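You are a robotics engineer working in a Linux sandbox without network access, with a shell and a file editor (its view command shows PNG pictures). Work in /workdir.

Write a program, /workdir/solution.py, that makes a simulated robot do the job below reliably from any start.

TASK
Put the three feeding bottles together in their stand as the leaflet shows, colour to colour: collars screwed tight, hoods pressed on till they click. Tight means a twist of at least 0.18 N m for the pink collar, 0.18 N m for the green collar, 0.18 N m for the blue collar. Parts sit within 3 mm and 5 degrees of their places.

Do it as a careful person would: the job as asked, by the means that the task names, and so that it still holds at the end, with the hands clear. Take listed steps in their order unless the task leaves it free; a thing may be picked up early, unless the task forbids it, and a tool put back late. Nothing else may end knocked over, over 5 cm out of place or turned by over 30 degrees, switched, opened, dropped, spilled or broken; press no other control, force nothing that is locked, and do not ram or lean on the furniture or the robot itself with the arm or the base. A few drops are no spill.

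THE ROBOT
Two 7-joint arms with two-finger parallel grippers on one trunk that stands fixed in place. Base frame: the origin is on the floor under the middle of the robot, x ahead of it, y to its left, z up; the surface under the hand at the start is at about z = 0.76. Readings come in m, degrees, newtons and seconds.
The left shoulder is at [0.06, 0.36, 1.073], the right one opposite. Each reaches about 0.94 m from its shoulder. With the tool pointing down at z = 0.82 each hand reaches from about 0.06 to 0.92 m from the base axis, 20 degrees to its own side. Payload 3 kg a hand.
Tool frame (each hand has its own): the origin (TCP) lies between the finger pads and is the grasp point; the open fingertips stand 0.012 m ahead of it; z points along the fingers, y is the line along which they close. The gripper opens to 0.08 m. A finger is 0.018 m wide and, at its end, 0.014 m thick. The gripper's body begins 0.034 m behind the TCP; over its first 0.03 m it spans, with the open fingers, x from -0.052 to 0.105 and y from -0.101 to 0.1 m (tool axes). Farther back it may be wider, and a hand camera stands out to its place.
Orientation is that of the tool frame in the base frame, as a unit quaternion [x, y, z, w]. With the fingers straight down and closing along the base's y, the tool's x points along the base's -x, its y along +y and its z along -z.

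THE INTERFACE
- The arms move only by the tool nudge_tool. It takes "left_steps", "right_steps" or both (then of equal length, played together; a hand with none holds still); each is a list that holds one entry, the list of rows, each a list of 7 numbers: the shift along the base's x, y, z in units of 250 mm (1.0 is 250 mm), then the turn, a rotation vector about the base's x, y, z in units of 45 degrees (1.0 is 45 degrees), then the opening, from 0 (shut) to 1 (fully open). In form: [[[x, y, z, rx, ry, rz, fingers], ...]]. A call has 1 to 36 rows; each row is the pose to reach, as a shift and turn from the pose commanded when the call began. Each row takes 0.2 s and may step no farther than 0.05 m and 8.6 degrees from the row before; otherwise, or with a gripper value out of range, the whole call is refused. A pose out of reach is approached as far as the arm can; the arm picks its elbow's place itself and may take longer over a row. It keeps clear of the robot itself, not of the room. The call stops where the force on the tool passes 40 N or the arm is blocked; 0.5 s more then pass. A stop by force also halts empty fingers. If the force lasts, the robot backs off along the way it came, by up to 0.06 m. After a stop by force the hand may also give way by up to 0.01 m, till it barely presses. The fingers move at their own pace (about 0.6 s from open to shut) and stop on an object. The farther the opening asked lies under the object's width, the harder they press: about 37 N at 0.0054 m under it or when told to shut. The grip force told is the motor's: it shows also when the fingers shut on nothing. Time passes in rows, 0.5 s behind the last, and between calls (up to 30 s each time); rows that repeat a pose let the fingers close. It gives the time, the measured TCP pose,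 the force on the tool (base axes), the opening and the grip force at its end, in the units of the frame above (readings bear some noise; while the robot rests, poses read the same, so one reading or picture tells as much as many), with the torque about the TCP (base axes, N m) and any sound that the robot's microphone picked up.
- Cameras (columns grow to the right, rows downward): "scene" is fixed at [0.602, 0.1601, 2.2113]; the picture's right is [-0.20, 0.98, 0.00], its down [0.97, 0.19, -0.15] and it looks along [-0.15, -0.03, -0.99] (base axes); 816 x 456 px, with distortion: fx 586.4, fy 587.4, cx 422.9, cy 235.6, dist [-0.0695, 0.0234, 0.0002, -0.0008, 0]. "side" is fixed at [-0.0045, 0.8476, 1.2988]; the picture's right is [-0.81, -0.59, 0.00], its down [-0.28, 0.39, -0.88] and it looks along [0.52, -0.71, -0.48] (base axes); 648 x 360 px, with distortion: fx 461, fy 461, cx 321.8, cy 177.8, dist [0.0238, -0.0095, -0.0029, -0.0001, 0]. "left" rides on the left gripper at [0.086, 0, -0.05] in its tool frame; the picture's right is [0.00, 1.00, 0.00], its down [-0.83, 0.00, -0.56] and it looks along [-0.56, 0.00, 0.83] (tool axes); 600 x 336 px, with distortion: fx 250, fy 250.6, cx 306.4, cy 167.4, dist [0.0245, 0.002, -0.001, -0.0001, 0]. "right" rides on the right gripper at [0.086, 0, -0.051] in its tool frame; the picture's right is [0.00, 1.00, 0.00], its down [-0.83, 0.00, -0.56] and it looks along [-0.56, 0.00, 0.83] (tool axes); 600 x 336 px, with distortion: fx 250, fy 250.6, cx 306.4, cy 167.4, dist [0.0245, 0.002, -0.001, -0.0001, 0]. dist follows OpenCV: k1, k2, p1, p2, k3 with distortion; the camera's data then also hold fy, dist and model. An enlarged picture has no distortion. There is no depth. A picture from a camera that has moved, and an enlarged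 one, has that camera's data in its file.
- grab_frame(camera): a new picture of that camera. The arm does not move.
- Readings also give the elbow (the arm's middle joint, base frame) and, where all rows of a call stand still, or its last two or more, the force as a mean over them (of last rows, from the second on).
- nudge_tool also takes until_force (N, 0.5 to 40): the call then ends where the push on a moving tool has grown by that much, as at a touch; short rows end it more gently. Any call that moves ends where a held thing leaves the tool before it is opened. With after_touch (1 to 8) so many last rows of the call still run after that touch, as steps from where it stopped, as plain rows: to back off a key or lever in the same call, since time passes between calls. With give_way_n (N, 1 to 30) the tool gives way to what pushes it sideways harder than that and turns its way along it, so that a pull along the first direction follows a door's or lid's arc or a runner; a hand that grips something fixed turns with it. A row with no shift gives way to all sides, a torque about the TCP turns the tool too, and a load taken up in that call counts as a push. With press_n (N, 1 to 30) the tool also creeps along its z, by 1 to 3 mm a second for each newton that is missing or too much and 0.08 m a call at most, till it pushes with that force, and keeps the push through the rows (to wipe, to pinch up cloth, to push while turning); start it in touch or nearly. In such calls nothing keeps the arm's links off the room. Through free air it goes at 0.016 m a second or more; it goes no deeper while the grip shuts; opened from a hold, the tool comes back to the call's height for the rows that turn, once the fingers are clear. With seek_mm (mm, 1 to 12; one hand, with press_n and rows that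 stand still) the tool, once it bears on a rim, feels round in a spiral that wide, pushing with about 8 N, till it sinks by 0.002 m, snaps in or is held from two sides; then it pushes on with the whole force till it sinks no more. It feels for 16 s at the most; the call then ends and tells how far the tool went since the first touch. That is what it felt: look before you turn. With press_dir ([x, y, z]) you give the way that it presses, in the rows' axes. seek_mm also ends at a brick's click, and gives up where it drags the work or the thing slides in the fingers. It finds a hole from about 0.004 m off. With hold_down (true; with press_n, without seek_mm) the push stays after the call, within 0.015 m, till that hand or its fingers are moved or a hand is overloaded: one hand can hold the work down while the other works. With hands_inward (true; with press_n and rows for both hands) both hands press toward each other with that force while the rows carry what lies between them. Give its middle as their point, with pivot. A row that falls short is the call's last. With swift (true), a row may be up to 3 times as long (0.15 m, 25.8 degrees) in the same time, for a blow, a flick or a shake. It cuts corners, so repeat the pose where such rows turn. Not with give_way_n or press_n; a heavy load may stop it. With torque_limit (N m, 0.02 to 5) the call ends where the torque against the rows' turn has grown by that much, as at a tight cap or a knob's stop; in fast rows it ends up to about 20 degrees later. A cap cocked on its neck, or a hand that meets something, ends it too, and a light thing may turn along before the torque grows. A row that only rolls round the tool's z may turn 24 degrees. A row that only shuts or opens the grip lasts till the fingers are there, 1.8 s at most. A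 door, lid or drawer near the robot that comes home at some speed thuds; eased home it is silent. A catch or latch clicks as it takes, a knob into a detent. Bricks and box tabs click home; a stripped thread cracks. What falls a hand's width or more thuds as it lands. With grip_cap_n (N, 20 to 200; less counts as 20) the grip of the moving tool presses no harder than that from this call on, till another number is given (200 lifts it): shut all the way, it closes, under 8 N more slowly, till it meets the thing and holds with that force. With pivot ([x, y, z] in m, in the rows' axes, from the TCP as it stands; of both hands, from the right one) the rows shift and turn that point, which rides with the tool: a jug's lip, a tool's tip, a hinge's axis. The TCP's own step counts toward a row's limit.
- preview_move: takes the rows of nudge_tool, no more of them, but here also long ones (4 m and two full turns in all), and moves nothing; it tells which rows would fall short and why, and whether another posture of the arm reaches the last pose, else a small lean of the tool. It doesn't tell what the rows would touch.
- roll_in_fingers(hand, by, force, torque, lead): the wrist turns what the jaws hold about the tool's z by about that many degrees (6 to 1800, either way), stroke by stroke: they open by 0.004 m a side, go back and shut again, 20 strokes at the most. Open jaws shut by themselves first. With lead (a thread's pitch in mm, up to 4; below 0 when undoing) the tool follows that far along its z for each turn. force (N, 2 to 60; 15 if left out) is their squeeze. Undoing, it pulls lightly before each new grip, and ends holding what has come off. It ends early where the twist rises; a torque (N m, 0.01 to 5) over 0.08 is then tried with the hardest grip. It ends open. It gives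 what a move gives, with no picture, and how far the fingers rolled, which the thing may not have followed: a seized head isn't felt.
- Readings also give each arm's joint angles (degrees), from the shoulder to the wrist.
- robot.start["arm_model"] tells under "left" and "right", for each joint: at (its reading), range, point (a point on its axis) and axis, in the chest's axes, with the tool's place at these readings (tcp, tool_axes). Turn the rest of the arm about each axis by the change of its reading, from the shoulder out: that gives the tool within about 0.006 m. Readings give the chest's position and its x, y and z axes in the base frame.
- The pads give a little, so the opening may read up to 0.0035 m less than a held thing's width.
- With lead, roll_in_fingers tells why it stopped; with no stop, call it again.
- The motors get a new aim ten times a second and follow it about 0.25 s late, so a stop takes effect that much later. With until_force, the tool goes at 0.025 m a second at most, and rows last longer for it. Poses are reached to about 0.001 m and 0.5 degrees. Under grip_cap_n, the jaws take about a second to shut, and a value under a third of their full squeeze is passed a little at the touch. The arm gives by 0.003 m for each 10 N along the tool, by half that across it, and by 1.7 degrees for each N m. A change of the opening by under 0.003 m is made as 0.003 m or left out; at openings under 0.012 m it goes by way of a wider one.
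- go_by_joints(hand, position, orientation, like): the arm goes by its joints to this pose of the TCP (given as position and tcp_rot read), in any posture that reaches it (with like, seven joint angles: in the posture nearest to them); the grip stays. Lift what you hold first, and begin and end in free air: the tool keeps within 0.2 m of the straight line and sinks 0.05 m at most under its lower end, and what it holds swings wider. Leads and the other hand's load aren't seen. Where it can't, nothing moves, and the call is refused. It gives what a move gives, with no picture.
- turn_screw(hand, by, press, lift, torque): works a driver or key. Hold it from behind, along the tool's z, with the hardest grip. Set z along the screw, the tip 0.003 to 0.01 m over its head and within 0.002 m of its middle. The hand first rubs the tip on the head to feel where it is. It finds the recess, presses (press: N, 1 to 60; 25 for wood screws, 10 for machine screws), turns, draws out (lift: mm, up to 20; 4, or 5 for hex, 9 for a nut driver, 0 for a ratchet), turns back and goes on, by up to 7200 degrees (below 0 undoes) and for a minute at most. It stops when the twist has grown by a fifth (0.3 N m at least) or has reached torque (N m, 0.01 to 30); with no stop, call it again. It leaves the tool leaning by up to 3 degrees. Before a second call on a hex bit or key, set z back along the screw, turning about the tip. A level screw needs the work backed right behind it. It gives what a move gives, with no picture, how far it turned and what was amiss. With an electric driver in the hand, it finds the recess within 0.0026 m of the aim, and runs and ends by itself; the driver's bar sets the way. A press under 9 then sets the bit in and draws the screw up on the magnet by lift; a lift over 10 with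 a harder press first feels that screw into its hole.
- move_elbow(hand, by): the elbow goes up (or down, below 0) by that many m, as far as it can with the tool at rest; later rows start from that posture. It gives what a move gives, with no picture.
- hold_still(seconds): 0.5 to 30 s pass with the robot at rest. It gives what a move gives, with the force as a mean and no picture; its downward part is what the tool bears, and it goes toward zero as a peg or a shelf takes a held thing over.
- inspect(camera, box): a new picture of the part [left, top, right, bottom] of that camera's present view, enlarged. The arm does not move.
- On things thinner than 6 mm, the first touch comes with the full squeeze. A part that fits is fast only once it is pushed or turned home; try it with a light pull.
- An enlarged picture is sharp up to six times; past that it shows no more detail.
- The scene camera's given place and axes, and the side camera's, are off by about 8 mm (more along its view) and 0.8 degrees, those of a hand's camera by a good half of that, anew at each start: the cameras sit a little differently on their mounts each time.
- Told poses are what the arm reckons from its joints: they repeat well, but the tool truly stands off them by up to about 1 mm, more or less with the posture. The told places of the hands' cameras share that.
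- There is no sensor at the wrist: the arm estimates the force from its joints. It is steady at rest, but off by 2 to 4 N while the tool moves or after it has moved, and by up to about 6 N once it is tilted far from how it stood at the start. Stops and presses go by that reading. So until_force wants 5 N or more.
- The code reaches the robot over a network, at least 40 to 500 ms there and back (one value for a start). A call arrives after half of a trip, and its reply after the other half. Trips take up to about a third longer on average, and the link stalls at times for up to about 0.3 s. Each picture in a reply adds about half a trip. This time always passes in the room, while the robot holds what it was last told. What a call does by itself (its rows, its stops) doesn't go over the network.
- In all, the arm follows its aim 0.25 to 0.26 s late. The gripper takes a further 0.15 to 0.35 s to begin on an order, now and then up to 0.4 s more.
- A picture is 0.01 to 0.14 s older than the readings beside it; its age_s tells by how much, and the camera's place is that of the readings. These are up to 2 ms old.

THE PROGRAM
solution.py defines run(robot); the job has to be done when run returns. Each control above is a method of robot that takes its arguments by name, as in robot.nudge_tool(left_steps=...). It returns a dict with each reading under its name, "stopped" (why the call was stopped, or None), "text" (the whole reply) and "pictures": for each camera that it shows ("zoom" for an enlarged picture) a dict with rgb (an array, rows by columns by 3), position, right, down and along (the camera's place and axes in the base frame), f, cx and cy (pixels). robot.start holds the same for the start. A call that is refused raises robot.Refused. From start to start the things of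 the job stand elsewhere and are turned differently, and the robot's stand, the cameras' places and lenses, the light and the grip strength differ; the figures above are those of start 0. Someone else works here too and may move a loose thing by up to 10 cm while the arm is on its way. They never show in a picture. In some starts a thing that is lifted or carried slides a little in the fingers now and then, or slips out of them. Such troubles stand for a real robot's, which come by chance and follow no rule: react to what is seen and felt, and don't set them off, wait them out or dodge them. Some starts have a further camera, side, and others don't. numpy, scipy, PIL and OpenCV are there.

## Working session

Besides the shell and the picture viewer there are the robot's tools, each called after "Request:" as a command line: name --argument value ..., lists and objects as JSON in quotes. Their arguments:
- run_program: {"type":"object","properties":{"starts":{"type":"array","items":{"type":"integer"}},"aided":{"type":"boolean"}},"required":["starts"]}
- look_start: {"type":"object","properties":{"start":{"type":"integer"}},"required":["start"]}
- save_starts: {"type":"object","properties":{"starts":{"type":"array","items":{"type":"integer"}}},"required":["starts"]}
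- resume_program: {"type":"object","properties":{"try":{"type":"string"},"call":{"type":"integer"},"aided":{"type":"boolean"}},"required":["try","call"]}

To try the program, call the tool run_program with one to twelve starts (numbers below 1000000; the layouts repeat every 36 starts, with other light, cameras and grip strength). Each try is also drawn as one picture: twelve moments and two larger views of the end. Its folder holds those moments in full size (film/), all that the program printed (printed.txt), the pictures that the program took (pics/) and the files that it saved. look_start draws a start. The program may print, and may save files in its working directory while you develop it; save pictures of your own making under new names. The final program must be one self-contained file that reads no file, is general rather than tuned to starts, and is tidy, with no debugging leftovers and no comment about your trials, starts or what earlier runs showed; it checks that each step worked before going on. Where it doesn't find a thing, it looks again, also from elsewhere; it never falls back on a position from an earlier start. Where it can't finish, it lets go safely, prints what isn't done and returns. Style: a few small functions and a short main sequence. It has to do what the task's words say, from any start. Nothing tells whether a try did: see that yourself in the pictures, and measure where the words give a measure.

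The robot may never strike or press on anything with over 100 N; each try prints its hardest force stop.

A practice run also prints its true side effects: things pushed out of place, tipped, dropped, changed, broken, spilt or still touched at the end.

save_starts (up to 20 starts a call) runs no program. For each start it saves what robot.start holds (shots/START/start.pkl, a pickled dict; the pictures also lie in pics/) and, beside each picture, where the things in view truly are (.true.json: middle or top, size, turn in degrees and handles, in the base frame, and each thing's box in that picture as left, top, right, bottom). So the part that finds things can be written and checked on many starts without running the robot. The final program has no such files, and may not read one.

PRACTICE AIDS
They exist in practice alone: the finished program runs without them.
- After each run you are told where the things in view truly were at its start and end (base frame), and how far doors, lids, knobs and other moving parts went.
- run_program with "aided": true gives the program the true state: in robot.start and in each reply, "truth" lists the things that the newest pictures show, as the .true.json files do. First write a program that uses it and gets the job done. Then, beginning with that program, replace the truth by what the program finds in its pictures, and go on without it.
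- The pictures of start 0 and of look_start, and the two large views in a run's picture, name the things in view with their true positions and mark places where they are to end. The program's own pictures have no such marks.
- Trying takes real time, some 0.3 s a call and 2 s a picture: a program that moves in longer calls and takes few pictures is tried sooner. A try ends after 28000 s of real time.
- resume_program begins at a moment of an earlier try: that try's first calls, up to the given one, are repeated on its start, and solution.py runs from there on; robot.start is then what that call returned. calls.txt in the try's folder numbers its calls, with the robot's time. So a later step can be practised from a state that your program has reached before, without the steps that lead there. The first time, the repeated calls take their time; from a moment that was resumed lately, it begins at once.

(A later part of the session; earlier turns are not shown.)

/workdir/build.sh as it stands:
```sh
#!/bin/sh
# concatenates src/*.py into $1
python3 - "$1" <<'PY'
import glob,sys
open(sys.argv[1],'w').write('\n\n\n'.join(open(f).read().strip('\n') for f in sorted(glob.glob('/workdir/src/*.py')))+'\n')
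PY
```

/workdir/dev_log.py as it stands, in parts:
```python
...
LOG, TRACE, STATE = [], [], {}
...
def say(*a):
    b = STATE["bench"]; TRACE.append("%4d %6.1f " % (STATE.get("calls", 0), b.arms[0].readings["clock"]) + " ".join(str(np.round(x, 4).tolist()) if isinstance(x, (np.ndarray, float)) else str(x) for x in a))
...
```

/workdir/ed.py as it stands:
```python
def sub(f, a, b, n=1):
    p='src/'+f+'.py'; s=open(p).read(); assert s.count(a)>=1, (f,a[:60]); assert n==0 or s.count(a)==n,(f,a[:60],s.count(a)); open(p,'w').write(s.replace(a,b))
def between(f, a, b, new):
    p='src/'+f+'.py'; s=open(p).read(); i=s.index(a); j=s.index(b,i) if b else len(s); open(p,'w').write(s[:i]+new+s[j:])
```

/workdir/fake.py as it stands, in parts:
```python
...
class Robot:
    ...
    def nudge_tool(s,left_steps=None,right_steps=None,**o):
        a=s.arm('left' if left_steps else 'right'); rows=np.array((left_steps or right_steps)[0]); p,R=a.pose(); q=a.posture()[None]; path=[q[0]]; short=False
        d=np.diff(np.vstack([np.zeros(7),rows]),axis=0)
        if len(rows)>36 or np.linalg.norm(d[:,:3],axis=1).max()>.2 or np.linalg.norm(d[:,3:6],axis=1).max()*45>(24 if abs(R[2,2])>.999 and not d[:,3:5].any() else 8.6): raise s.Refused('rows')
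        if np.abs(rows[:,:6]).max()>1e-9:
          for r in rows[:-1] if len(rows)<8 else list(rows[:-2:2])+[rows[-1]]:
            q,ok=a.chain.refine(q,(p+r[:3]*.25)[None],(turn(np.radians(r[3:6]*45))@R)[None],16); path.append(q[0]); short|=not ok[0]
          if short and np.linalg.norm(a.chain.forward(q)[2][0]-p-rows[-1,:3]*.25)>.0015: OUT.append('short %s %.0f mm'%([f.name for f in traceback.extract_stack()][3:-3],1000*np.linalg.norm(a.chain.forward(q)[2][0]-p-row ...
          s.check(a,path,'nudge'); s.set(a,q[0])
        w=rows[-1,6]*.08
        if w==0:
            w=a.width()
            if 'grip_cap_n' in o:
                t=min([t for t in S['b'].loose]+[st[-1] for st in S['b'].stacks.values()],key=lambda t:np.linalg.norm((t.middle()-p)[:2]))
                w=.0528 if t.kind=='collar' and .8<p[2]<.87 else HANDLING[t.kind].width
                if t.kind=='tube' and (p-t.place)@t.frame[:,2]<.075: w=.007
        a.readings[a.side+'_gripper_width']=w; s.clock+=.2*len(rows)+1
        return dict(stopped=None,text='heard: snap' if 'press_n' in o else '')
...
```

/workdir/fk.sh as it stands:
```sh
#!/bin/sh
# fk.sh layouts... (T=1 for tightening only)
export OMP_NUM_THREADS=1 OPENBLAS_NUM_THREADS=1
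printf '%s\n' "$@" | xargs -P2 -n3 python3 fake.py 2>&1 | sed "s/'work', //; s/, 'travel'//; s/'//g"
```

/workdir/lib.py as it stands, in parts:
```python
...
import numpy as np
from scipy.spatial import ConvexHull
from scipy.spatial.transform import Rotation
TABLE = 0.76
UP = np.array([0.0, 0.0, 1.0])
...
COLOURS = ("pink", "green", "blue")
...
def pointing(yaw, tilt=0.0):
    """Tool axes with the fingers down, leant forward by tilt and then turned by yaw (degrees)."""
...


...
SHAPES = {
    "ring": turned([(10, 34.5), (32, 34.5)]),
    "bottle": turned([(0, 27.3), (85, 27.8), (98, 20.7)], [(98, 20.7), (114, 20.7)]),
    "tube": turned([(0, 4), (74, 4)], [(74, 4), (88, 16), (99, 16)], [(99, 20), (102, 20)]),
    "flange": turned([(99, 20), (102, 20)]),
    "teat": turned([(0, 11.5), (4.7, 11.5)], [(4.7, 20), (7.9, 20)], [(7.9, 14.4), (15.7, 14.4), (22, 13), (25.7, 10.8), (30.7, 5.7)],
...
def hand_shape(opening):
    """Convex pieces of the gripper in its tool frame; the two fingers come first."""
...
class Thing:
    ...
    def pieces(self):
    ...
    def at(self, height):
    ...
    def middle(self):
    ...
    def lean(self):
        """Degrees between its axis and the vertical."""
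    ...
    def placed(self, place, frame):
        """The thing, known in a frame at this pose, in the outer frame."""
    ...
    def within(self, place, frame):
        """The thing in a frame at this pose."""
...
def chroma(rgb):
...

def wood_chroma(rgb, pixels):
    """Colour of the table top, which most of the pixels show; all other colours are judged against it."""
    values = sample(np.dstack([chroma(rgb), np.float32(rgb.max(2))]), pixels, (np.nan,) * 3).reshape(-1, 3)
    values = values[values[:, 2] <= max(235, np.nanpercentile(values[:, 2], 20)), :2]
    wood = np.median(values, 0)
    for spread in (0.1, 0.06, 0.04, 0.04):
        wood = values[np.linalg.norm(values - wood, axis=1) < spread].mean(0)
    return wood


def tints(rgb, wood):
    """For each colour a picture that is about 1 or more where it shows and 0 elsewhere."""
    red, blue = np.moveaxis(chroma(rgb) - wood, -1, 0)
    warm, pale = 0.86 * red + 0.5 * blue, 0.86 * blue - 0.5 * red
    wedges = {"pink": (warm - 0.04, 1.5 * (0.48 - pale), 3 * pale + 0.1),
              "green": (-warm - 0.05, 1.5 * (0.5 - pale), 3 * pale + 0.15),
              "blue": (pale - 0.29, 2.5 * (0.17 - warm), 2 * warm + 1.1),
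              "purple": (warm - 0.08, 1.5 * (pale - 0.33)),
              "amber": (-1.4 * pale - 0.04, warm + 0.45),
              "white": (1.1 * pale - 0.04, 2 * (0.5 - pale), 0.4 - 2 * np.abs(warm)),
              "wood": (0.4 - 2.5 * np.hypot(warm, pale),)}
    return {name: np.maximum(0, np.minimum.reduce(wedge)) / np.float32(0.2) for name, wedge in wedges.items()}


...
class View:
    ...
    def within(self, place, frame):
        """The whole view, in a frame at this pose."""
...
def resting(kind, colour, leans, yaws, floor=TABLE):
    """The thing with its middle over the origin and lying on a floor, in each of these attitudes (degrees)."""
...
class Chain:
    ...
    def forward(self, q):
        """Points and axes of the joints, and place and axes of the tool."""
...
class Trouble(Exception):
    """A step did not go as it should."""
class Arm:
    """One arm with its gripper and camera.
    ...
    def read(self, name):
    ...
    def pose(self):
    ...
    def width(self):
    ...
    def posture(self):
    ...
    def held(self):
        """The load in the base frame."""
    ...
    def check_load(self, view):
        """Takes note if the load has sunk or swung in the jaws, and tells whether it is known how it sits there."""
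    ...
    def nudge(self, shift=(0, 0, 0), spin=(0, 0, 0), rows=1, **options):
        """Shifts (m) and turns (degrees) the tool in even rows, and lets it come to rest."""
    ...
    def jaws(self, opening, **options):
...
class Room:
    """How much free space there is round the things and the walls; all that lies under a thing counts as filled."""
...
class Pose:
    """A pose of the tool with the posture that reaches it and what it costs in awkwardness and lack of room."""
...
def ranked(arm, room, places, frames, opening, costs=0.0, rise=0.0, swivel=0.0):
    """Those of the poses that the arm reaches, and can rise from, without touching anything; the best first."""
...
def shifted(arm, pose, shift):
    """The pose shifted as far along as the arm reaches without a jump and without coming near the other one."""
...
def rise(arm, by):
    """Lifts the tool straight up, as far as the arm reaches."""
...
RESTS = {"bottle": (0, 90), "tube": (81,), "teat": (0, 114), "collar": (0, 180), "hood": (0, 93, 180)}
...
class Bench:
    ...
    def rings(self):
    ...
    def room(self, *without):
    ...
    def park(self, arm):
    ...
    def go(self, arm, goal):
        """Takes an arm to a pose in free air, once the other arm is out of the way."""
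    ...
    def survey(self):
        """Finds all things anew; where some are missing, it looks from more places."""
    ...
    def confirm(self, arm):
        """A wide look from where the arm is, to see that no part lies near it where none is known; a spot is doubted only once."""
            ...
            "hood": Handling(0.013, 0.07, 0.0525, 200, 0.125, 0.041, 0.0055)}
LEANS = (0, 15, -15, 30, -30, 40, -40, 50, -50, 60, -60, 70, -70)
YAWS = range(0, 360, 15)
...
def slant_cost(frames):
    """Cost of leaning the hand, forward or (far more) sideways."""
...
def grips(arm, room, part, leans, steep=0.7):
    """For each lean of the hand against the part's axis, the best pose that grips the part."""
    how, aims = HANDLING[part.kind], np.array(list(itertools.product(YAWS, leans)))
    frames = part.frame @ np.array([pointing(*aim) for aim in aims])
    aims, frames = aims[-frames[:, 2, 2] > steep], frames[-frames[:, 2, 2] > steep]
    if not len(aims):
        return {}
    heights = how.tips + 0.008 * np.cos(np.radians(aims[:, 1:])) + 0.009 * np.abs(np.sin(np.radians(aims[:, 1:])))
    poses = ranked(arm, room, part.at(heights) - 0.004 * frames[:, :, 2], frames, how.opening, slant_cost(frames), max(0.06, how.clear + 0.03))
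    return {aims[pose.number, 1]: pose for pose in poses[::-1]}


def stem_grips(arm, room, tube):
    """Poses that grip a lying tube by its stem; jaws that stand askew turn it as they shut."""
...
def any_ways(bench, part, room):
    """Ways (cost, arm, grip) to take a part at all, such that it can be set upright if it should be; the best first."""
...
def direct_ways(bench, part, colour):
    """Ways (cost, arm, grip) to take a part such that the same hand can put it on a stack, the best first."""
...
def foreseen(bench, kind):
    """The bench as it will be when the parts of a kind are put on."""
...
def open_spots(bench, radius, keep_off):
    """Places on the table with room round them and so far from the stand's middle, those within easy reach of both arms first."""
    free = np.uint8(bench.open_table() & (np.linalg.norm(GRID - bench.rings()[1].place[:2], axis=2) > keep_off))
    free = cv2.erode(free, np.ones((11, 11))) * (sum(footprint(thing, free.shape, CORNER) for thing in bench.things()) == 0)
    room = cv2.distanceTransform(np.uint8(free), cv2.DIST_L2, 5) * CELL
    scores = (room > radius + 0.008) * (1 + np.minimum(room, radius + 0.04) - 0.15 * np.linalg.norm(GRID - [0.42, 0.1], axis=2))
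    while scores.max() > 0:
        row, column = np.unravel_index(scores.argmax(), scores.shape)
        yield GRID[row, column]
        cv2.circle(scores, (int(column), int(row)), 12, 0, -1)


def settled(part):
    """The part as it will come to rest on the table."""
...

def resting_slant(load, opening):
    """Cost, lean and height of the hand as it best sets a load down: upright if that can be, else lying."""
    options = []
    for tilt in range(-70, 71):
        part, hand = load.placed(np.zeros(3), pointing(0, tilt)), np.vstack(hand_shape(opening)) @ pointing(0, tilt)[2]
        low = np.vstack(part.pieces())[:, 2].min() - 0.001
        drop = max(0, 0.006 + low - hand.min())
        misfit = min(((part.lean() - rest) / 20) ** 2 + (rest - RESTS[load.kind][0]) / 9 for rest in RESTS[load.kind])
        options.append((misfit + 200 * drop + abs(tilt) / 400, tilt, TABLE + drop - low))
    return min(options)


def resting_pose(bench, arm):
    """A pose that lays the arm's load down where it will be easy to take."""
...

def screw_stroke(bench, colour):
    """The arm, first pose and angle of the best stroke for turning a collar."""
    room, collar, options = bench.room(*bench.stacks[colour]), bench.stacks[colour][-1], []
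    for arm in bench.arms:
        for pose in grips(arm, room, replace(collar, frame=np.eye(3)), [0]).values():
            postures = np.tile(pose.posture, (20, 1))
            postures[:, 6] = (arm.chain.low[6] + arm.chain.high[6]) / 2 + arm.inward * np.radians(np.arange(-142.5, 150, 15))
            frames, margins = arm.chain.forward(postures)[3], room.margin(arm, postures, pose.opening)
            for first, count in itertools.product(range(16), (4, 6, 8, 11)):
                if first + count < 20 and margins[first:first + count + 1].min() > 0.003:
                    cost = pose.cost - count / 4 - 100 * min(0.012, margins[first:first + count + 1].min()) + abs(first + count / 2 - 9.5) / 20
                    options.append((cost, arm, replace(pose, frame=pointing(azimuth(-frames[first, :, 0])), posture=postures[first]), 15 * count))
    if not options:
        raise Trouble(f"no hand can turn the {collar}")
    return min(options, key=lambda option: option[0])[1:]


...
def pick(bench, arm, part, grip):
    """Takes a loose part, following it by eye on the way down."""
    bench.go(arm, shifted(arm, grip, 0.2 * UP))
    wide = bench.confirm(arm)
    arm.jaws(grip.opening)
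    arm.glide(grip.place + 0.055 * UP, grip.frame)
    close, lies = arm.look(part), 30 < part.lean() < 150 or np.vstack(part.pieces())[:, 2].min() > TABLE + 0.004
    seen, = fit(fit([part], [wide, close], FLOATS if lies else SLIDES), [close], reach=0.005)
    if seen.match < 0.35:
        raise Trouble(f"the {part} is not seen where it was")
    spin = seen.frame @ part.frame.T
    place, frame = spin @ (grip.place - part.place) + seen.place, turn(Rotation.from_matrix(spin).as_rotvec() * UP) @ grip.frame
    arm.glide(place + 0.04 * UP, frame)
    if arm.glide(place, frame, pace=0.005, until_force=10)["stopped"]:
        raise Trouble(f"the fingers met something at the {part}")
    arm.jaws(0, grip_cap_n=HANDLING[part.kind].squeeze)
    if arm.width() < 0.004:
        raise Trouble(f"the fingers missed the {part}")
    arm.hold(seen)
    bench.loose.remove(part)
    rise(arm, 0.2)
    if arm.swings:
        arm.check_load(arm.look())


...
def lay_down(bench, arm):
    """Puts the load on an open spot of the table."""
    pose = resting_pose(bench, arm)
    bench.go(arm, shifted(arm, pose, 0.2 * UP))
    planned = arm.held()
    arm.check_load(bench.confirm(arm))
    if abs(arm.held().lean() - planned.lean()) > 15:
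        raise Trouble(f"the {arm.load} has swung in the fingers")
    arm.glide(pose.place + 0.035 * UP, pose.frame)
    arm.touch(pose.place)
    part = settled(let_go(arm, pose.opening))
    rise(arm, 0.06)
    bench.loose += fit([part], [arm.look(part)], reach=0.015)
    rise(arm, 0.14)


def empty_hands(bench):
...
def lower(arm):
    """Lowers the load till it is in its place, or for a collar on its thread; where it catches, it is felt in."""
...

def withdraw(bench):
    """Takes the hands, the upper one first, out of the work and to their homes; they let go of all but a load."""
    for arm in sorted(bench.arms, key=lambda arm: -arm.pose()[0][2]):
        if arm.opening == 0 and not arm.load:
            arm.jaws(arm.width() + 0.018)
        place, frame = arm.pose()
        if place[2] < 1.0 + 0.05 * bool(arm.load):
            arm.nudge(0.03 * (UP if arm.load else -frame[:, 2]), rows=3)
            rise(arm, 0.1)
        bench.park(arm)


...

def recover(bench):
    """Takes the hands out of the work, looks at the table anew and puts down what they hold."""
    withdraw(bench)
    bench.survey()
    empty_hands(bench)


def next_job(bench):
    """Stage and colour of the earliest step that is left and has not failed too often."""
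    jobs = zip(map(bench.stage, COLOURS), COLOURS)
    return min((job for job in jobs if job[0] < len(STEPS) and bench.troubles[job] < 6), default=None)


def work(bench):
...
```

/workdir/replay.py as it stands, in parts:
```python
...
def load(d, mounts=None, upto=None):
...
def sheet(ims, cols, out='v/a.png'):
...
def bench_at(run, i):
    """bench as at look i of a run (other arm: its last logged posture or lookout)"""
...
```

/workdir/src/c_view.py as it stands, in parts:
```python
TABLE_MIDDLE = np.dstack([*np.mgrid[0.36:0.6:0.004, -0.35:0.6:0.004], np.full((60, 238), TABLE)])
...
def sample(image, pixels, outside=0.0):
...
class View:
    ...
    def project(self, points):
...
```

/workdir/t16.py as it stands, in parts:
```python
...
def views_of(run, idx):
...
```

```bash
cd /workdir && python3 - <<'E'
from t16 import *
V=views_of('029_start38',[0,1,2,3,4]); ims=[]
for v in V[1:5]:
    px=v.project(TABLE_MIDDLE); im=v.im.copy(); m=sample(np.float32(v.im.max(2)),px,np.nan); print(np.isfinite(m).mean().round(2),np.nanpercentile(m,[5,20,50,80]))
    for u in px[::4,::4].reshape(-1,2): cv2.circle(im,(int(u[0]),int(u[1])),1,(255,0,0),-1)
    ims.append(im)
sheet(ims,2)
E
```

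```text
0.76 [118.16845703 145.41113281 174.59570312 188.77734375]
0.7 [155.00957031 222.36601562 253.125      254.95175781]
0.98 [151.93696289 198.07109375 227.95898438 244.3234375 ]
0.68 [137.82890625 207.09257813 250.27734375 254.6484375 ]
```

View /workdir/v/a.png

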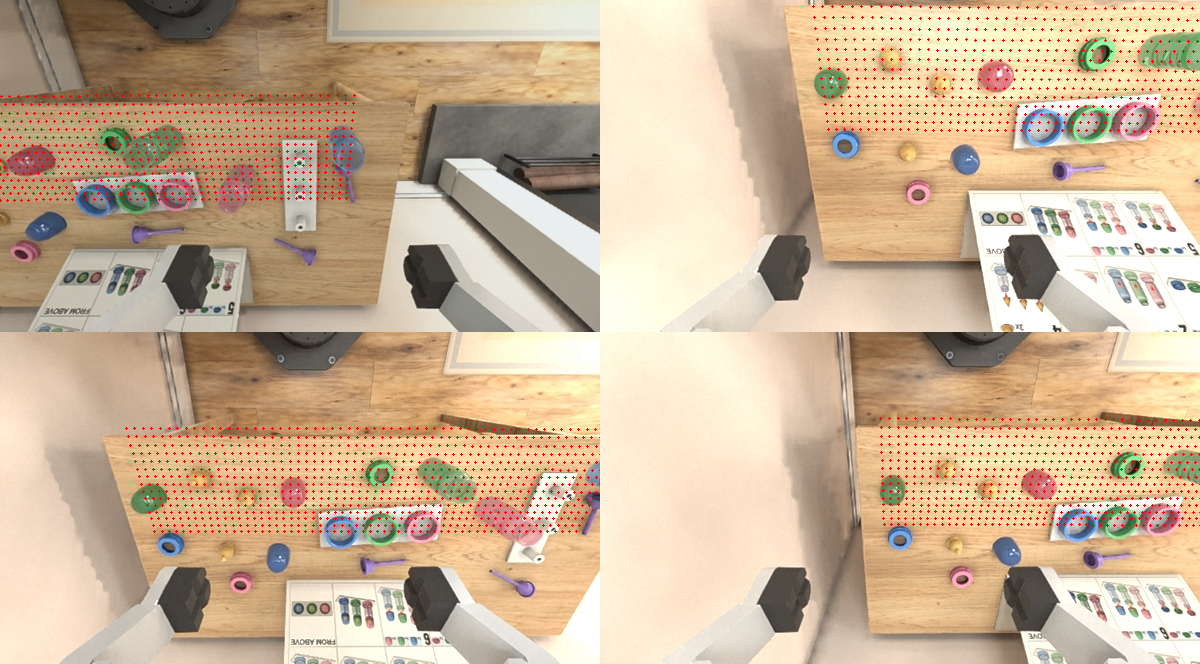

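```bash
cd /workdir && python3 - <<'E'
from ed import *
between('c_view','def wood_chroma(','def tints(','''def wood_chroma(rgb, pixels):
    """Colour of the table top, the commonest among the pixels that are not overexposed; all other colours are judged against it."""
    values = sample(np.dstack([chroma(rgb), np.float32(rgb.max(2))]), pixels, (np.nan,) * 3).reshape(-1, 3)
    values = values[values[:, 2] <= max(246, np.nanpercentile(values[:, 2], 20)), :2]
    wood = values[KDTree(values).query_ball_point(values[::20], 0.04, return_length=True).argmax() * 20]
    for _ in range(3):
        wood = values[np.linalg.norm(values - wood, axis=1) < 0.04].mean(0)
    return wood


''')
sub('a_head','import ConvexHull','import ConvexHull, KDTree')
E
./build.sh lib.py; python3 - <<'E'
from t16 import *
for s in range(36,48):
    run=f'029_start{s}'; V=views_of(run,[0,1,2,3,4]); t0=time.time()
    print(s,*[np.int32(1000*(wood_chroma(v.im,v.project(TABLE_MIDDLE))-v.wood)).tolist() for v in V], np.int32(V[2].wood*1000),'%.1f'%(time.time()-t0))
E
```

```text
36 [1, -1] [0, -3] [10, -7] [-4, -1] [-11, 6] [ 235 -298] 0.1
37 [3, -2] [0, 0] [8, -4] [6, -9] [-9, 2] [ 142 -225] 0.1
38 [0, 0] [3, -5] [89, -36] [81, -33] [72, -28] [ 116 -255] 0.1
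39 [4, -4] [7, -4] [-12, 13] [16, -24] [-2, -1] [ 224 -297] 0.1
40 [3, 0] [-7, 4] [3, -1] [0, -5] [-6, 0] [ 184 -269] 0.1
41 [1, -2] [-2, 3] [0, 0] [10, -19] [0, -4] [ 130 -227] 0.1
42 [2, -2] [6, 0] [-2, 2] [16, -27] [3, -9] [ 152 -253] 0.1
43 [0, 0] [2, -3] [2, -1] [11, -13] [0, -7] [ 215 -254] 0.1
44 [0, 0] [4, 0] [0, 0] [7, -14] [-1, -3] [  88 -185] 0.1
45 [0, 0] [0, 0] [2, -2] [14, -22] [3, -8] [ 129 -163] 0.1
46 [2, -1] [-7, 3] [7, -2] [-14, 2] [-10, 2] [ 206 -313] 0.1
47 [0, 0] [-7, 0] [0, 0] [2, -9] [0, -6] [ 175 -278] 0.1
```

```bash
cd /workdir && for d in runs/029_* runs/028_*; do grep -B1 "!! the .* slipped" $d/trace.txt | grep -v "^--" | sed 's/ F \[.*w / w /; s/ q \[.*//' | cut -c1-130 | paste - - | tr -s ' ' | sed "s/^/${d##*start}/"; done
```

```text
37 378 597.6 r press {'press_n': 20, 'torque_limit': 1.0} [0.5613, 0.1826, 0.8913] w the	 378 597.6 !! the part slipped out of the fingers
38 329 582.0 l rise [0.6644, 0.1598, 0.8317] w the 	 329 582.0 !! the tube slipped out of the fingers
40 445 761.6 r park [0.4876, -0.1663, 1.1993] w the measured heard: thud	 445 761.6 !! the teat slipped out of the fingers
41 185 322.4 r go [0.5129, 0.0576, 1.0657] w the measured heard: thud	 185 322.4 !! the blue bottle slipped out of the fingers
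41 341 587.7 r go [0.4377, 0.1492, 0.9805] w the measured	 341 587.7 !! the green bottle slipped out of the fingers
42 121 228.7 l go [0.6249, 0.5243, 0.9852] w the measured 	 121 228.7 !! the tube slipped out of the fingers
42 276 520.7 r go [0.4732, -0.0927, 0.9931] w the measured heard: thud	 276 520.7 !! the teat slipped out of the fingers
44 35 69.2 l rise [0.4925, 0.2654, 1.073] w the heard: thud	 35 69.2 !! the blue bottle slipped out of the fingers
45 140 237.0 l park [0.3928, 0.4827, 1.1651] w the measured heard: thud	 140 237.0 !! the pink bottle slipped out of the fingers
```

```bash
cd /workdir && python3 - <<'E'
from ed import *
between('k_screw','def withdraw(',None,'''def back_off(arm):
    """Takes a hand up out of the work; it lets go of all but a load."""
    if arm.opening == 0 and not arm.load:
        arm.jaws(arm.width() + 0.018)
    place, frame = arm.pose()
    if place[2] < 1.0 + 0.03 * bool(arm.load):
        arm.nudge(0.03 * (UP if arm.load else -frame[:, 2]), rows=3)
        rise(arm, 0.1)


def withdraw(bench):
    """Takes the hands, the upper one first, to their homes."""
    for arm in sorted(bench.arms, key=lambda arm: -arm.pose()[0][2]):
        back_off(arm)
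        bench.park(arm)
''')
between('m_main','def recover(','def next_job(','''def recover(bench):
    """Frees the hands, takes them out of the work and looks at the table anew."""
    for arm in bench.arms:
        if arm.load:
            with contextlib.suppress(Trouble):
                back_off(arm)
                lay_down(bench, arm)
    withdraw(bench)
    bench.survey()
    empty_hands(bench)


''')
sub('i_plan','''    free = cv2.erode(free, np.ones((11, 11))) *''','''    free = cv2.erode(free * ~bench.doubted, np.ones((11, 11))) *''')
sub('j_skills','''    rise(arm, 0.2)
    if arm.swings''','''    rise(arm, 0.15 if part.kind == "bottle" else 0.2)
    if arm.swings''')
sub('j_skills','''    bench.go(arm, shifted(arm, pose, 0.2 * UP))
    planned''','''    bench.go(arm, shifted(arm, pose, 0.16 * UP))
    planned''')
E
cat > dev_drop.py <<'E'


import random
_swing, _pick2 = Arm.swing, pick
PLAN = {k: random.randrange(3) for k in DROP_KINDS}
def pick(bench, arm, part, grip):
    _pick2(bench, arm, part, grip)
    PLAN[part.kind] = PLAN.get(part.kind, -1) - 1
    STATE["drop"] = PLAN[part.kind] == -1
def swing(self, pose):
    if not (self.load and STATE.pop("drop", 0)): return _swing(self, pose)
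    f = random.choice((0, 0, random.random(), random.random(), random.random()))
    if f:
        q = self.posture() * (1 - f) + pose.posture * f; _, _, p, R = self.chain.forward(q[None]); _swing(self, Pose(p[0], R[0], q))
    say("DROP", self.load, "%.2f" % f, self.held().middle(), "lean %.0f" % self.held().lean())
    lost, self.load = self.load, None
    self.jaws(self.width() + 0.006)
    raise Trouble(f"DROP {lost}")
Arm.swing = swing
E
./build.sh lib.py; python3 - <<'E'
from t16 import *
run='029_start37'; log=pickle.load(open(f'runs/{run}/log.pkl','rb'))['log']
for s in (37,38):
  run=f'029_start{s}'; log=pickle.load(open(f'runs/{run}/log.pkl','rb'))['log']; out=[]
  for i in [i for i,e in enumerate(log) if e['who']=='confirm'][:24]:
    b=bench_at(run,i); v,=views_of(run,[i]); a=b.arms[v.e['side']=='right']
    if s==38 and a.side=='right': v.tints=tints(v.im,np.float32([.205,-.29]))
    a.look=lambda:v
    try: b.confirm(a)
    except Trouble: out.append('%d!'%i)
    if a.load and a.load.kind!='tube':
        old=a.load; a.check_load(v); out.append('%s%.1f'%(old.kind[0],1000*np.linalg.norm(old.place-a.load.place)))
  print(s,*out)
E
L=bottle,teat,hood timeout 500 ./fk.sh 3 4
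```

```text
37 b6.1 b0.0 b0.0 t0.0 t0.0 t0.0 c0.0 c0.0
38 b0.0 b0.0 66! b0.0 b0.0 b0.0 b0.0 127!
3 sim 793 real 131 [tube, tube] 
    Trouble: no hand can get at the pink bottle.(0, pink) x6 
    Trouble: no hand can get at the teat.(2, blue) x6 
    Trouble: no hand can get at the teat.(2, green) x6 
    Not done: the pink bottle lacks its place in its ring and all that comes after.(2, green) x1 
    Not done: the green bottle lacks its teat and all that comes after.(2, green) x1 
    Not done: the blue bottle lacks its teat and all that comes after.(2, green) x1
4 sim 884 real 121 [pink bottle, tube, tube] 
    Trouble: no hand can get at the teat.(2, blue) x6 
    Trouble: no hand can get at the teat.(2, green) x6 
    Trouble: no hand can get at the teat.(2, pink) x6 
    Not done: the pink bottle lacks its teat and all that comes after.(2, pink) x1 
    Not done: the green bottle lacks its teat and all that comes after.(2, pink) x1 
    Not done: the blue bottle lacks its teat and all that comes after.(2, pink) x1
```

```bash
cd /workdir && python3 - <<'E'
from ed import *
sub('i_plan','LEANS = (0, 15, -15, 30, -30, 40, -40, 50, -50, 60, -60, 70, -70)','LEANS = (0, 15, -15, 30, -30, 40, -40, 50, -50, 60, -60, 70, -70, 80, -80, 90, -90)')
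between('i_plan','    heights = how.tips','    return {aims','''    heights = how.tips + 0.008 * np.cos(np.radians(aims[:, 1:])) + 0.009 * np.abs(np.sin(np.radians(aims[:, 1:])))
    places = part.at(heights) - 0.004 * frames[:, :, 2]
    fingertips = places[:, 2] + (frames[:, 2] @ np.vstack(hand_shape(how.opening)[:2]).T).min(1)
    places[:, 2] += np.clip(TABLE + 0.0045 - fingertips, 0, 0.004)
    poses = ranked(arm, room, places, frames, how.opening, slant_cost(frames), max(0.06, how.clear + 0.03))
''')
E
./build.sh lib.py; python3 - <<'E'
from replay import *
b=bench_at('029_start36',12)
for kind,col,lean in (('teat','amber',114),('hood','pink',93),('bottle','pink',90)):
  for yaw in (0,90,200):
    p,=resting(kind,col,[lean],[yaw]); p.place+=[.42,-.1,0]; room=Room([],b.table)
    W=any_ways(b,p,room); o=[]
    for c,a,g in W[:4]:
        l=p.within(g.place,g.frame); m,t,z=resting_slant(l,g.opening); q=l.placed(np.array([0,0,z]),pointing(0,t))
        o.append('%.1f %s rel%.0f tilt%d lean%.0f drop%.0f'%(c,a.side[0],np.degrees(np.arccos(-l.frame[2,2])),t,q.lean(),1000*(np.vstack(q.pieces())[:,2].min()-TABLE)))
    print(kind,yaw,' | '.join(o))
E
```

```text
teat 0 3.3 r rel90 tilt-58 lean32 drop1 | 4.6 r rel70 tilt31 lean39 drop1 | 5.2 r rel80 tilt31 lean49 drop1 | 5.3 l rel90 tilt-58 lean32 drop1
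teat 90 4.6 r rel90 tilt-58 lean32 drop1 | 4.7 r rel70 tilt31 lean39 drop1 | 5.3 r rel80 tilt31 lean49 drop1 | 5.5 l rel90 tilt-58 lean32 drop1
teat 200 4.6 r rel90 tilt-58 lean32 drop1 | 6.6 r rel70 tilt31 lean39 drop1 | 6.6 r rel80 tilt31 lean49 drop1 | 6.6 l rel90 tilt-58 lean32 drop1
hood 0 0.6 r rel70 tilt-62 lean8 drop1 | 0.7 r rel80 tilt-63 lean17 drop1 | 1.0 r rel90 tilt-65 lean25 drop1 | 1.6 r rel60 tilt35 lean25 drop1
hood 90 1.6 r rel60 tilt35 lean25 drop1 | 1.6 r rel50 tilt33 lean17 drop1 | 2.0 r rel70 tilt36 lean34 drop2 | 2.0 r rel70 tilt-62 lean8 drop1
hood 200 0.9 r rel90 tilt-65 lean25 drop1 | 1.6 r rel70 tilt-62 lean8 drop1 | 2.7 r rel60 tilt35 lean25 drop1 | 2.7 l rel80 tilt-63 lean17 drop1
bottle 0 0.3 r rel80 tilt70 lean10 drop1 | 0.4 r rel80 tilt-70 lean10 drop1 | 0.4 r rel70 tilt69 lean1 drop1 | 0.4 r rel70 tilt-69 lean1 drop1
bottle 90 0.4 r rel80 tilt70 lean10 drop1 | 0.4 r rel70 tilt69 lean1 drop1 | 0.7 r rel90 tilt70 lean20 drop1 | 0.7 r rel60 tilt59 lean1 drop1
bottle 200 0.9 r rel90 tilt-70 lean20 drop1 | 0.9 r rel90 tilt70 lean20 drop1 | 1.5 r rel70 tilt-69 lean1 drop1 | 1.7 r rel60 tilt60 lean0 drop1
```

```bash
cd /workdir && python3 - <<'E'
from ed import *
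between('i_plan','def resting_slant(','def screw_stroke(','''def resting_slant(load, opening, most=70):
    """Cost, lean and height of the hand as it best sets a load down: upright if that can be, else lying."""
    options, rests, play = [], RESTS[load.kind], 7 if load.kind == "bottle" else 20
    for tilt in range(-most, most + 1):
        part, hand = load.placed(np.zeros(3), pointing(0, tilt)), np.vstack(hand_shape(opening)) @ pointing(0, tilt)[2]
        low = np.vstack(part.pieces())[:, 2].min() - 0.001
        drop = max(0, 0.006 + low - hand.min())
        misfit = min(((part.lean() - rest) / play) ** 2 + (rest - rests[0]) / 9 for rest in rests)
        options.append((misfit + 200 * drop + abs(tilt) / 400, tilt, TABLE + drop - low))
    return min(options)


def resting_poses(bench, arm, most):
    """Ways (cost, pose) to lay the arm's load down, with the hand leant so far at most, where it will be easy to take."""
    load, opening, options = arm.load, min(0.08, arm.width() + 0.018), []
    _, tilt, z = resting_slant(load, opening, most)
    frames, rest = np.array([pointing(yaw, tilt) for yaw in range(0, 360, 45)]), settled(load.placed(np.zeros(3), pointing(0, tilt)))
    radius, lies = np.linalg.norm((np.vstack(rest.pieces()) - rest.middle())[:, :2], axis=1).max(), rest.lean() > 30
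    later, colour = foreseen(bench, load.kind), load.colour if load.colour in COLOURS else bench.rings()[1].colour
    for spot in itertools.islice(open_spots(bench, radius, 0.13 if load.kind == "hood" else 0), 10):
        poses = ranked(arm, bench.room(), np.c_[spot - (frames @ load.middle())[:, :2], np.full(8, z)], frames, opening, rise=0.06)
        for pose in poses[:6 if lies else 1]:
            ways = direct_ways(later, settled(load.placed(pose.place, pose.frame)), colour)
            options.append((0.3 * pose.cost + (ways[0][0] if ways else 20), pose))
        if options and min(cost for cost, _ in options) < (3.3 if lies else 0.9):
            break
    return options


''')
sub('j_skills','''    pose = resting_pose(bench, arm)
''','''    options = resting_poses(bench, arm, 70) or resting_poses(bench, arm, 30)
    if not options:
        raise Trouble(f"there is no room to put the {arm.load} down")
    pose = min(options, key=lambda option: option[0])[1]
''')
E
./build.sh lib.py; L=bottle,teat,hood timeout 560 ./fk.sh 3 4 5 6; grep -n "^def t\|^def main\|def run" /dev/null
```

```text
6 sim 1017 real 104 [pink bottle, tube, tube, teat, pink hood, teat, teat] 
    r swing [add, fetch, take_anyhow, pick, go, <genexpr>] room -16 other 355 x1 
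    r nudge [add, fetch, take_anyhow, pick, glide] room -48 other 348 x2 
    r nudge [add, fetch, take_anyhow, pick, glide] room -48 other 349 x1 
    r nudge [add, fetch, take_anyhow, pick, rise] room -48 other 348 x1 
    r swing [add, fetch, lay_down, lay_down, go, <genexpr>] room -36 other 276 x1
3 sim 962 real 114 [teat, pink bottle, tube, teat, teat, pink hood] 
    l nudge [add, fetch, take_anyhow, pick, glide] room 0 other 469 x1 
    l nudge [add, fetch, take_anyhow, pick, rise] room 0 other 469 x1
4 sim 1368 real 159 [pink bottle, tube, tube, tube, tube, tube, tube, tube, tube, tube, tube, tube, teat, teat, teat, teat, pink hood] 
    Trouble: the tube cannot be held as the green bottle needs it.(1, green) x2
5 sim 896 real 99 [pink bottle, teat, teat] 
    Trouble: no hand can get at the teat.(2, pink) x6 
    Not done: the pink bottle lacks its teat and all that comes after.(6, green) x1
```

```bash
cd /workdir && cat > /tmp/f4.py <<'E'
import sys; sys.path.insert(0,'/workdir')
import fake, lib
from lib import *
_rp=lib.resting_poses
def rp(b,a,m):
    o=_rp(b,a,m)
    if a.load.kind=='tube': print('rest',a.side,'w',a.width(),sorted(round(c,1) for c,_ in o)[:3],min(o,key=lambda x:x[0])[1].place.round(2),b.busy,[r.place[:2].round(2).tolist() for r in b.rings()],[r.colour for r in b.rings()])
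    return o
lib.resting_poses=rp
fake.play(4)
E
export OMP_NUM_THREADS=1 OPENBLAS_NUM_THREADS=1; (python3 /tmp/f4.py > /tmp/a.txt & L=bottle,teat,hood python3 /tmp/f4.py > /tmp/b.txt; wait); cut -c1-220 /tmp/a.txt; cut -c1-120 /tmp/b.txt
```

```text
4 sim 197 real 29 ['tube'] 
    168, in lay_down
    options = resting_poses(bench, arm, 70) or resting_poses(bench, arm, 30)
              ~~~~~~~~~~~~~^^^^^^^^^^^^^^^^
  File "/tmp/f4.py", line 7, in rp
    if a.load.kind=='tube': print('rest',a.side,'w',a.width(),sorted(round(c,1) for c,_ in o)[:3],min(o,key=lambda x:x[0])[1].place.round(2),b.busy,[r.place[:2].round(2).tolist() for r in b.rings()],[r.colour for r in b.
                            ~~~~~^^^^^^^^^^^^^^^^^^^^^^^^^^^^^^^^^^^^^^^^^^^^^^^^^^^^^^^^^^^^^^^^^^^^^^^^^^^^^^^^^^^^^^^^^^^^^^^^^^^^^^^^^^^^^^^^^^^^^^^^^^^^^^^^^^^^^^^^^^^^^^^^^^^^^^^^^^^^^^^^^^^^^^^^^^^^^^^^^^^^^^^^^^^
TypeError: <lambda>() takes 1 positional argument but 9 were given
 x1
4 sim 226 real 33 ['pink bottle', 'tube'] 
    168, in lay_down
    options = resting_poses(bench, arm, 70) or resting_poses(bench, arm, 30)
              ~~~~~~~~~~~~~^^^^^^^^^^^^^^^^
  File "/tmp/f4.py", line 7, in rp
    if a.load.kind=='tube': print('rest',a.side,'w',a.width(),sorted(round(c,1) for c,_ in o)[:3],min(o,key=lambda x:x[0
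                            ~~~~~^^^^^^^^^^^^^^^^^^^^^^^^^^^^^^^^^^^^^^^^^^^^^^^^^^^^^^^^^^^^^^^^^^^^^^^^^^^^^^^^^^^^^^^
TypeError: <lambda>() takes 1 positional argument but 9 were given
 x1
```

```bash
cd /workdir && sed -i 's/^from lib import \*$/from lib import *\nfrom builtins import print/' /tmp/f4.py; export OMP_NUM_THREADS=1 OPENBLAS_NUM_THREADS=1; (python3 /tmp/f4.py > /tmp/a.txt & L=bottle,teat,hood python3 /tmp/f4.py > /tmp/b.txt; wait); cut -c1-220 /tmp/a.txt; cut -c1-90 /tmp/b.txt
```

```text
rest left w 0.0375 [np.float64(2.8), np.float64(3.2), np.float64(4.2)] [0.56 0.36 0.78] (1, 'green') [[0.46, 0.04], [0.48, 0.12], [0.49, 0.21]] ['pink', 'green', 'blue']
rest left w 0.007 [np.float64(2.8), np.float64(3.3), np.float64(3.6)] [0.57 0.36 0.78] (1, 'green') [[0.46, 0.04], [0.48, 0.12], [0.49, 0.21]] ['pink', 'green', 'blue']
rest left w 0.007 [np.float64(2.8), np.float64(3.3), np.float64(3.6)] [0.57 0.36 0.78] (1, 'green') [[0.46, 0.04], [0.48, 0.12], [0.49, 0.21]] ['pink', 'green', 'blue']
rest left w 0.007 [np.float64(2.8), np.float64(3.3), np.float64(3.6)] [0.57 0.36 0.78] (1, 'green') [[0.46, 0.04], [0.48, 0.12], [0.49, 0.21]] ['pink', 'green', 'blue']
rest left w 0.007 [np.float64(2.8), np.float64(3.3), np.float64(3.6)] [0.57 0.36 0.78] (1, 'green') [[0.46, 0.04], [0.48, 0.12], [0.49, 0.21]] ['pink', 'green', 'blue']
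rest left w 0.007 [np.float64(2.8), np.float64(3.3), np.float64(3.6)] [0.57 0.36 0.78] (1, 'green') [[0.46, 0.04], [0.48, 0.12], [0.49, 0.21]] ['pink', 'green', 'blue']
rest left w 0.007 [np.float64(2.8), np.float64(3.3), np.float64(3.6)] [0.57 0.36 0.78] (1, 'green') [[0.46, 0.04], [0.48, 0.12], [0.49, 0.21]] ['pink', 'green', 'blue']
rest left w 0.007 [np.float64(2.8), np.float64(3.3), np.float64(3.6)] [0.57 0.36 0.78] (1, 'green') [[0.46, 0.04], [0.48, 0.12], [0.49, 0.21]] ['pink', 'green', 'blue']
rest left w 0.007 [np.float64(3.3), np.float64(3.6), np.float64(4.3)] [0.57 0.36 0.78] (1, 'green') [[0.46, 0.04], [0.48, 0.12], [0.49, 0.21]] ['pink', 'green', 'blue']
rest left w 0.007 [np.float64(3.3), np.float64(3.4), np.float64(3.9)] [0.57 0.36 0.78] (1, 'green') [[0.46, 0.04], [0.48, 0.12], [0.49, 0.21]] ['pink', 'green', 'blue']
rest left w 0.007 [np.float64(2.9), np.float64(3.2), np.float64(3.6)] [0.48 0.37 0.78] (1, 'green') [[0.46, 0.04], [0.48, 0.12], [0.49, 0.21]] ['pink', 'green', 'blue']
4 sim 1183 real 128 ['tube', 'tube', 'tube', 'tube', 'tube', 'tube', 'tube', 'tube', 'tube', 'tube', 'tube'] 
    Trouble: the tube cannot be held as the green bottle needs it.(1, 'green') x2
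rest left w 0.0375 [np.float64(2.8), np.float64(3.2), np.float64(4.2)] [0.56 0.36 0.78] (1
rest left w 0.007 [np.float64(2.8), np.float64(3.3), np.float64(3.6)] [0.57 0.36 0.78] (1,
rest left w 0.007 [np.float64(2.8), np.float64(3.3), np.float64(3.6)] [0.57 0.36 0.78] (1,
rest left w 0.007 [np.float64(2.8), np.float64(3.3), np.float64(3.6)] [0.57 0.36 0.78] (1,
rest left w 0.007 [np.float64(2.8), np.float64(3.3), np.float64(3.6)] [0.57 0.36 0.78] (1,
rest left w 0.007 [np.float64(2.8), np.float64(3.3), np.float64(3.6)] [0.57 0.36 0.78] (1,
rest left w 0.007 [np.float64(2.8), np.float64(3.3), np.float64(3.6)] [0.57 0.36 0.78] (1,
rest left w 0.007 [np.float64(2.8), np.float64(3.3), np.float64(3.6)] [0.57 0.36 0.78] (1,
rest left w 0.007 [np.float64(2.7), np.float64(3.1), np.float64(3.4)] [0.48 0.37 0.78] (1,
4 sim 1308 real 143 ['pink bottle', 'tube', 'tube', 'tube', 'tube', 'tube', 'tube', 'tube'
    Trouble: the tube cannot be held as the green bottle needs it.(1, 'green') x2
```

```bash
cd /workdir && python3 - <<'E'
s=open('fake.py').read()
s=s.replace("key=lambda t:np.linalg.norm((t.middle()-p)[:2]))","key=lambda t:np.linalg.norm((t.at(np.linspace(0,np.vstack(SHAPES[t.kind])[:,2].max(),12)[:,None])-p)[:,:2],axis=1).min())")
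open('fake.py','w').write(s)
E
timeout 570 ./fk.sh 4 7 8 9 10 11
```

```text
4 sim 823 real 76 [tube]
9 sim 825 real 77 [tube]
7 sim 788 real 64 [] 
    short [add, rise] 9 mm x1
10 sim 765 real 66 [] 
    r swing [tighten, <genexpr>] room 40 other -4 x1 
    r swing [tighten, withdraw, park, <genexpr>] room 40 other -4 x1
11 sim 822 real 68 [tube] 
    r swing [tighten, hold_bottle, go, <genexpr>] room 0 other 11 x1 
    r swing [tighten, withdraw, park, <genexpr>] room 0 other 12 x1
8 sim 867 real 83 [tube, tube, tube]
```

```bash
cd /workdir && cat > mkdrop.sh <<'E'
#!/bin/sh
# dev build with deliberate drops: mkdrop.sh '"bottle","tube"'
./build.sh lib.py; (cat lib.py dev_log.py; echo "DROP_KINDS = ($1,)"; cat dev_drop.py) > solution.py; python3 -c "import solution"
E
chmod +x mkdrop.sh; ./mkdrop.sh '"bottle","tube","teat","collar","hood"'; rm -rf src_bak_030; cp -r src src_bak_030
```

```text
(no output)
```

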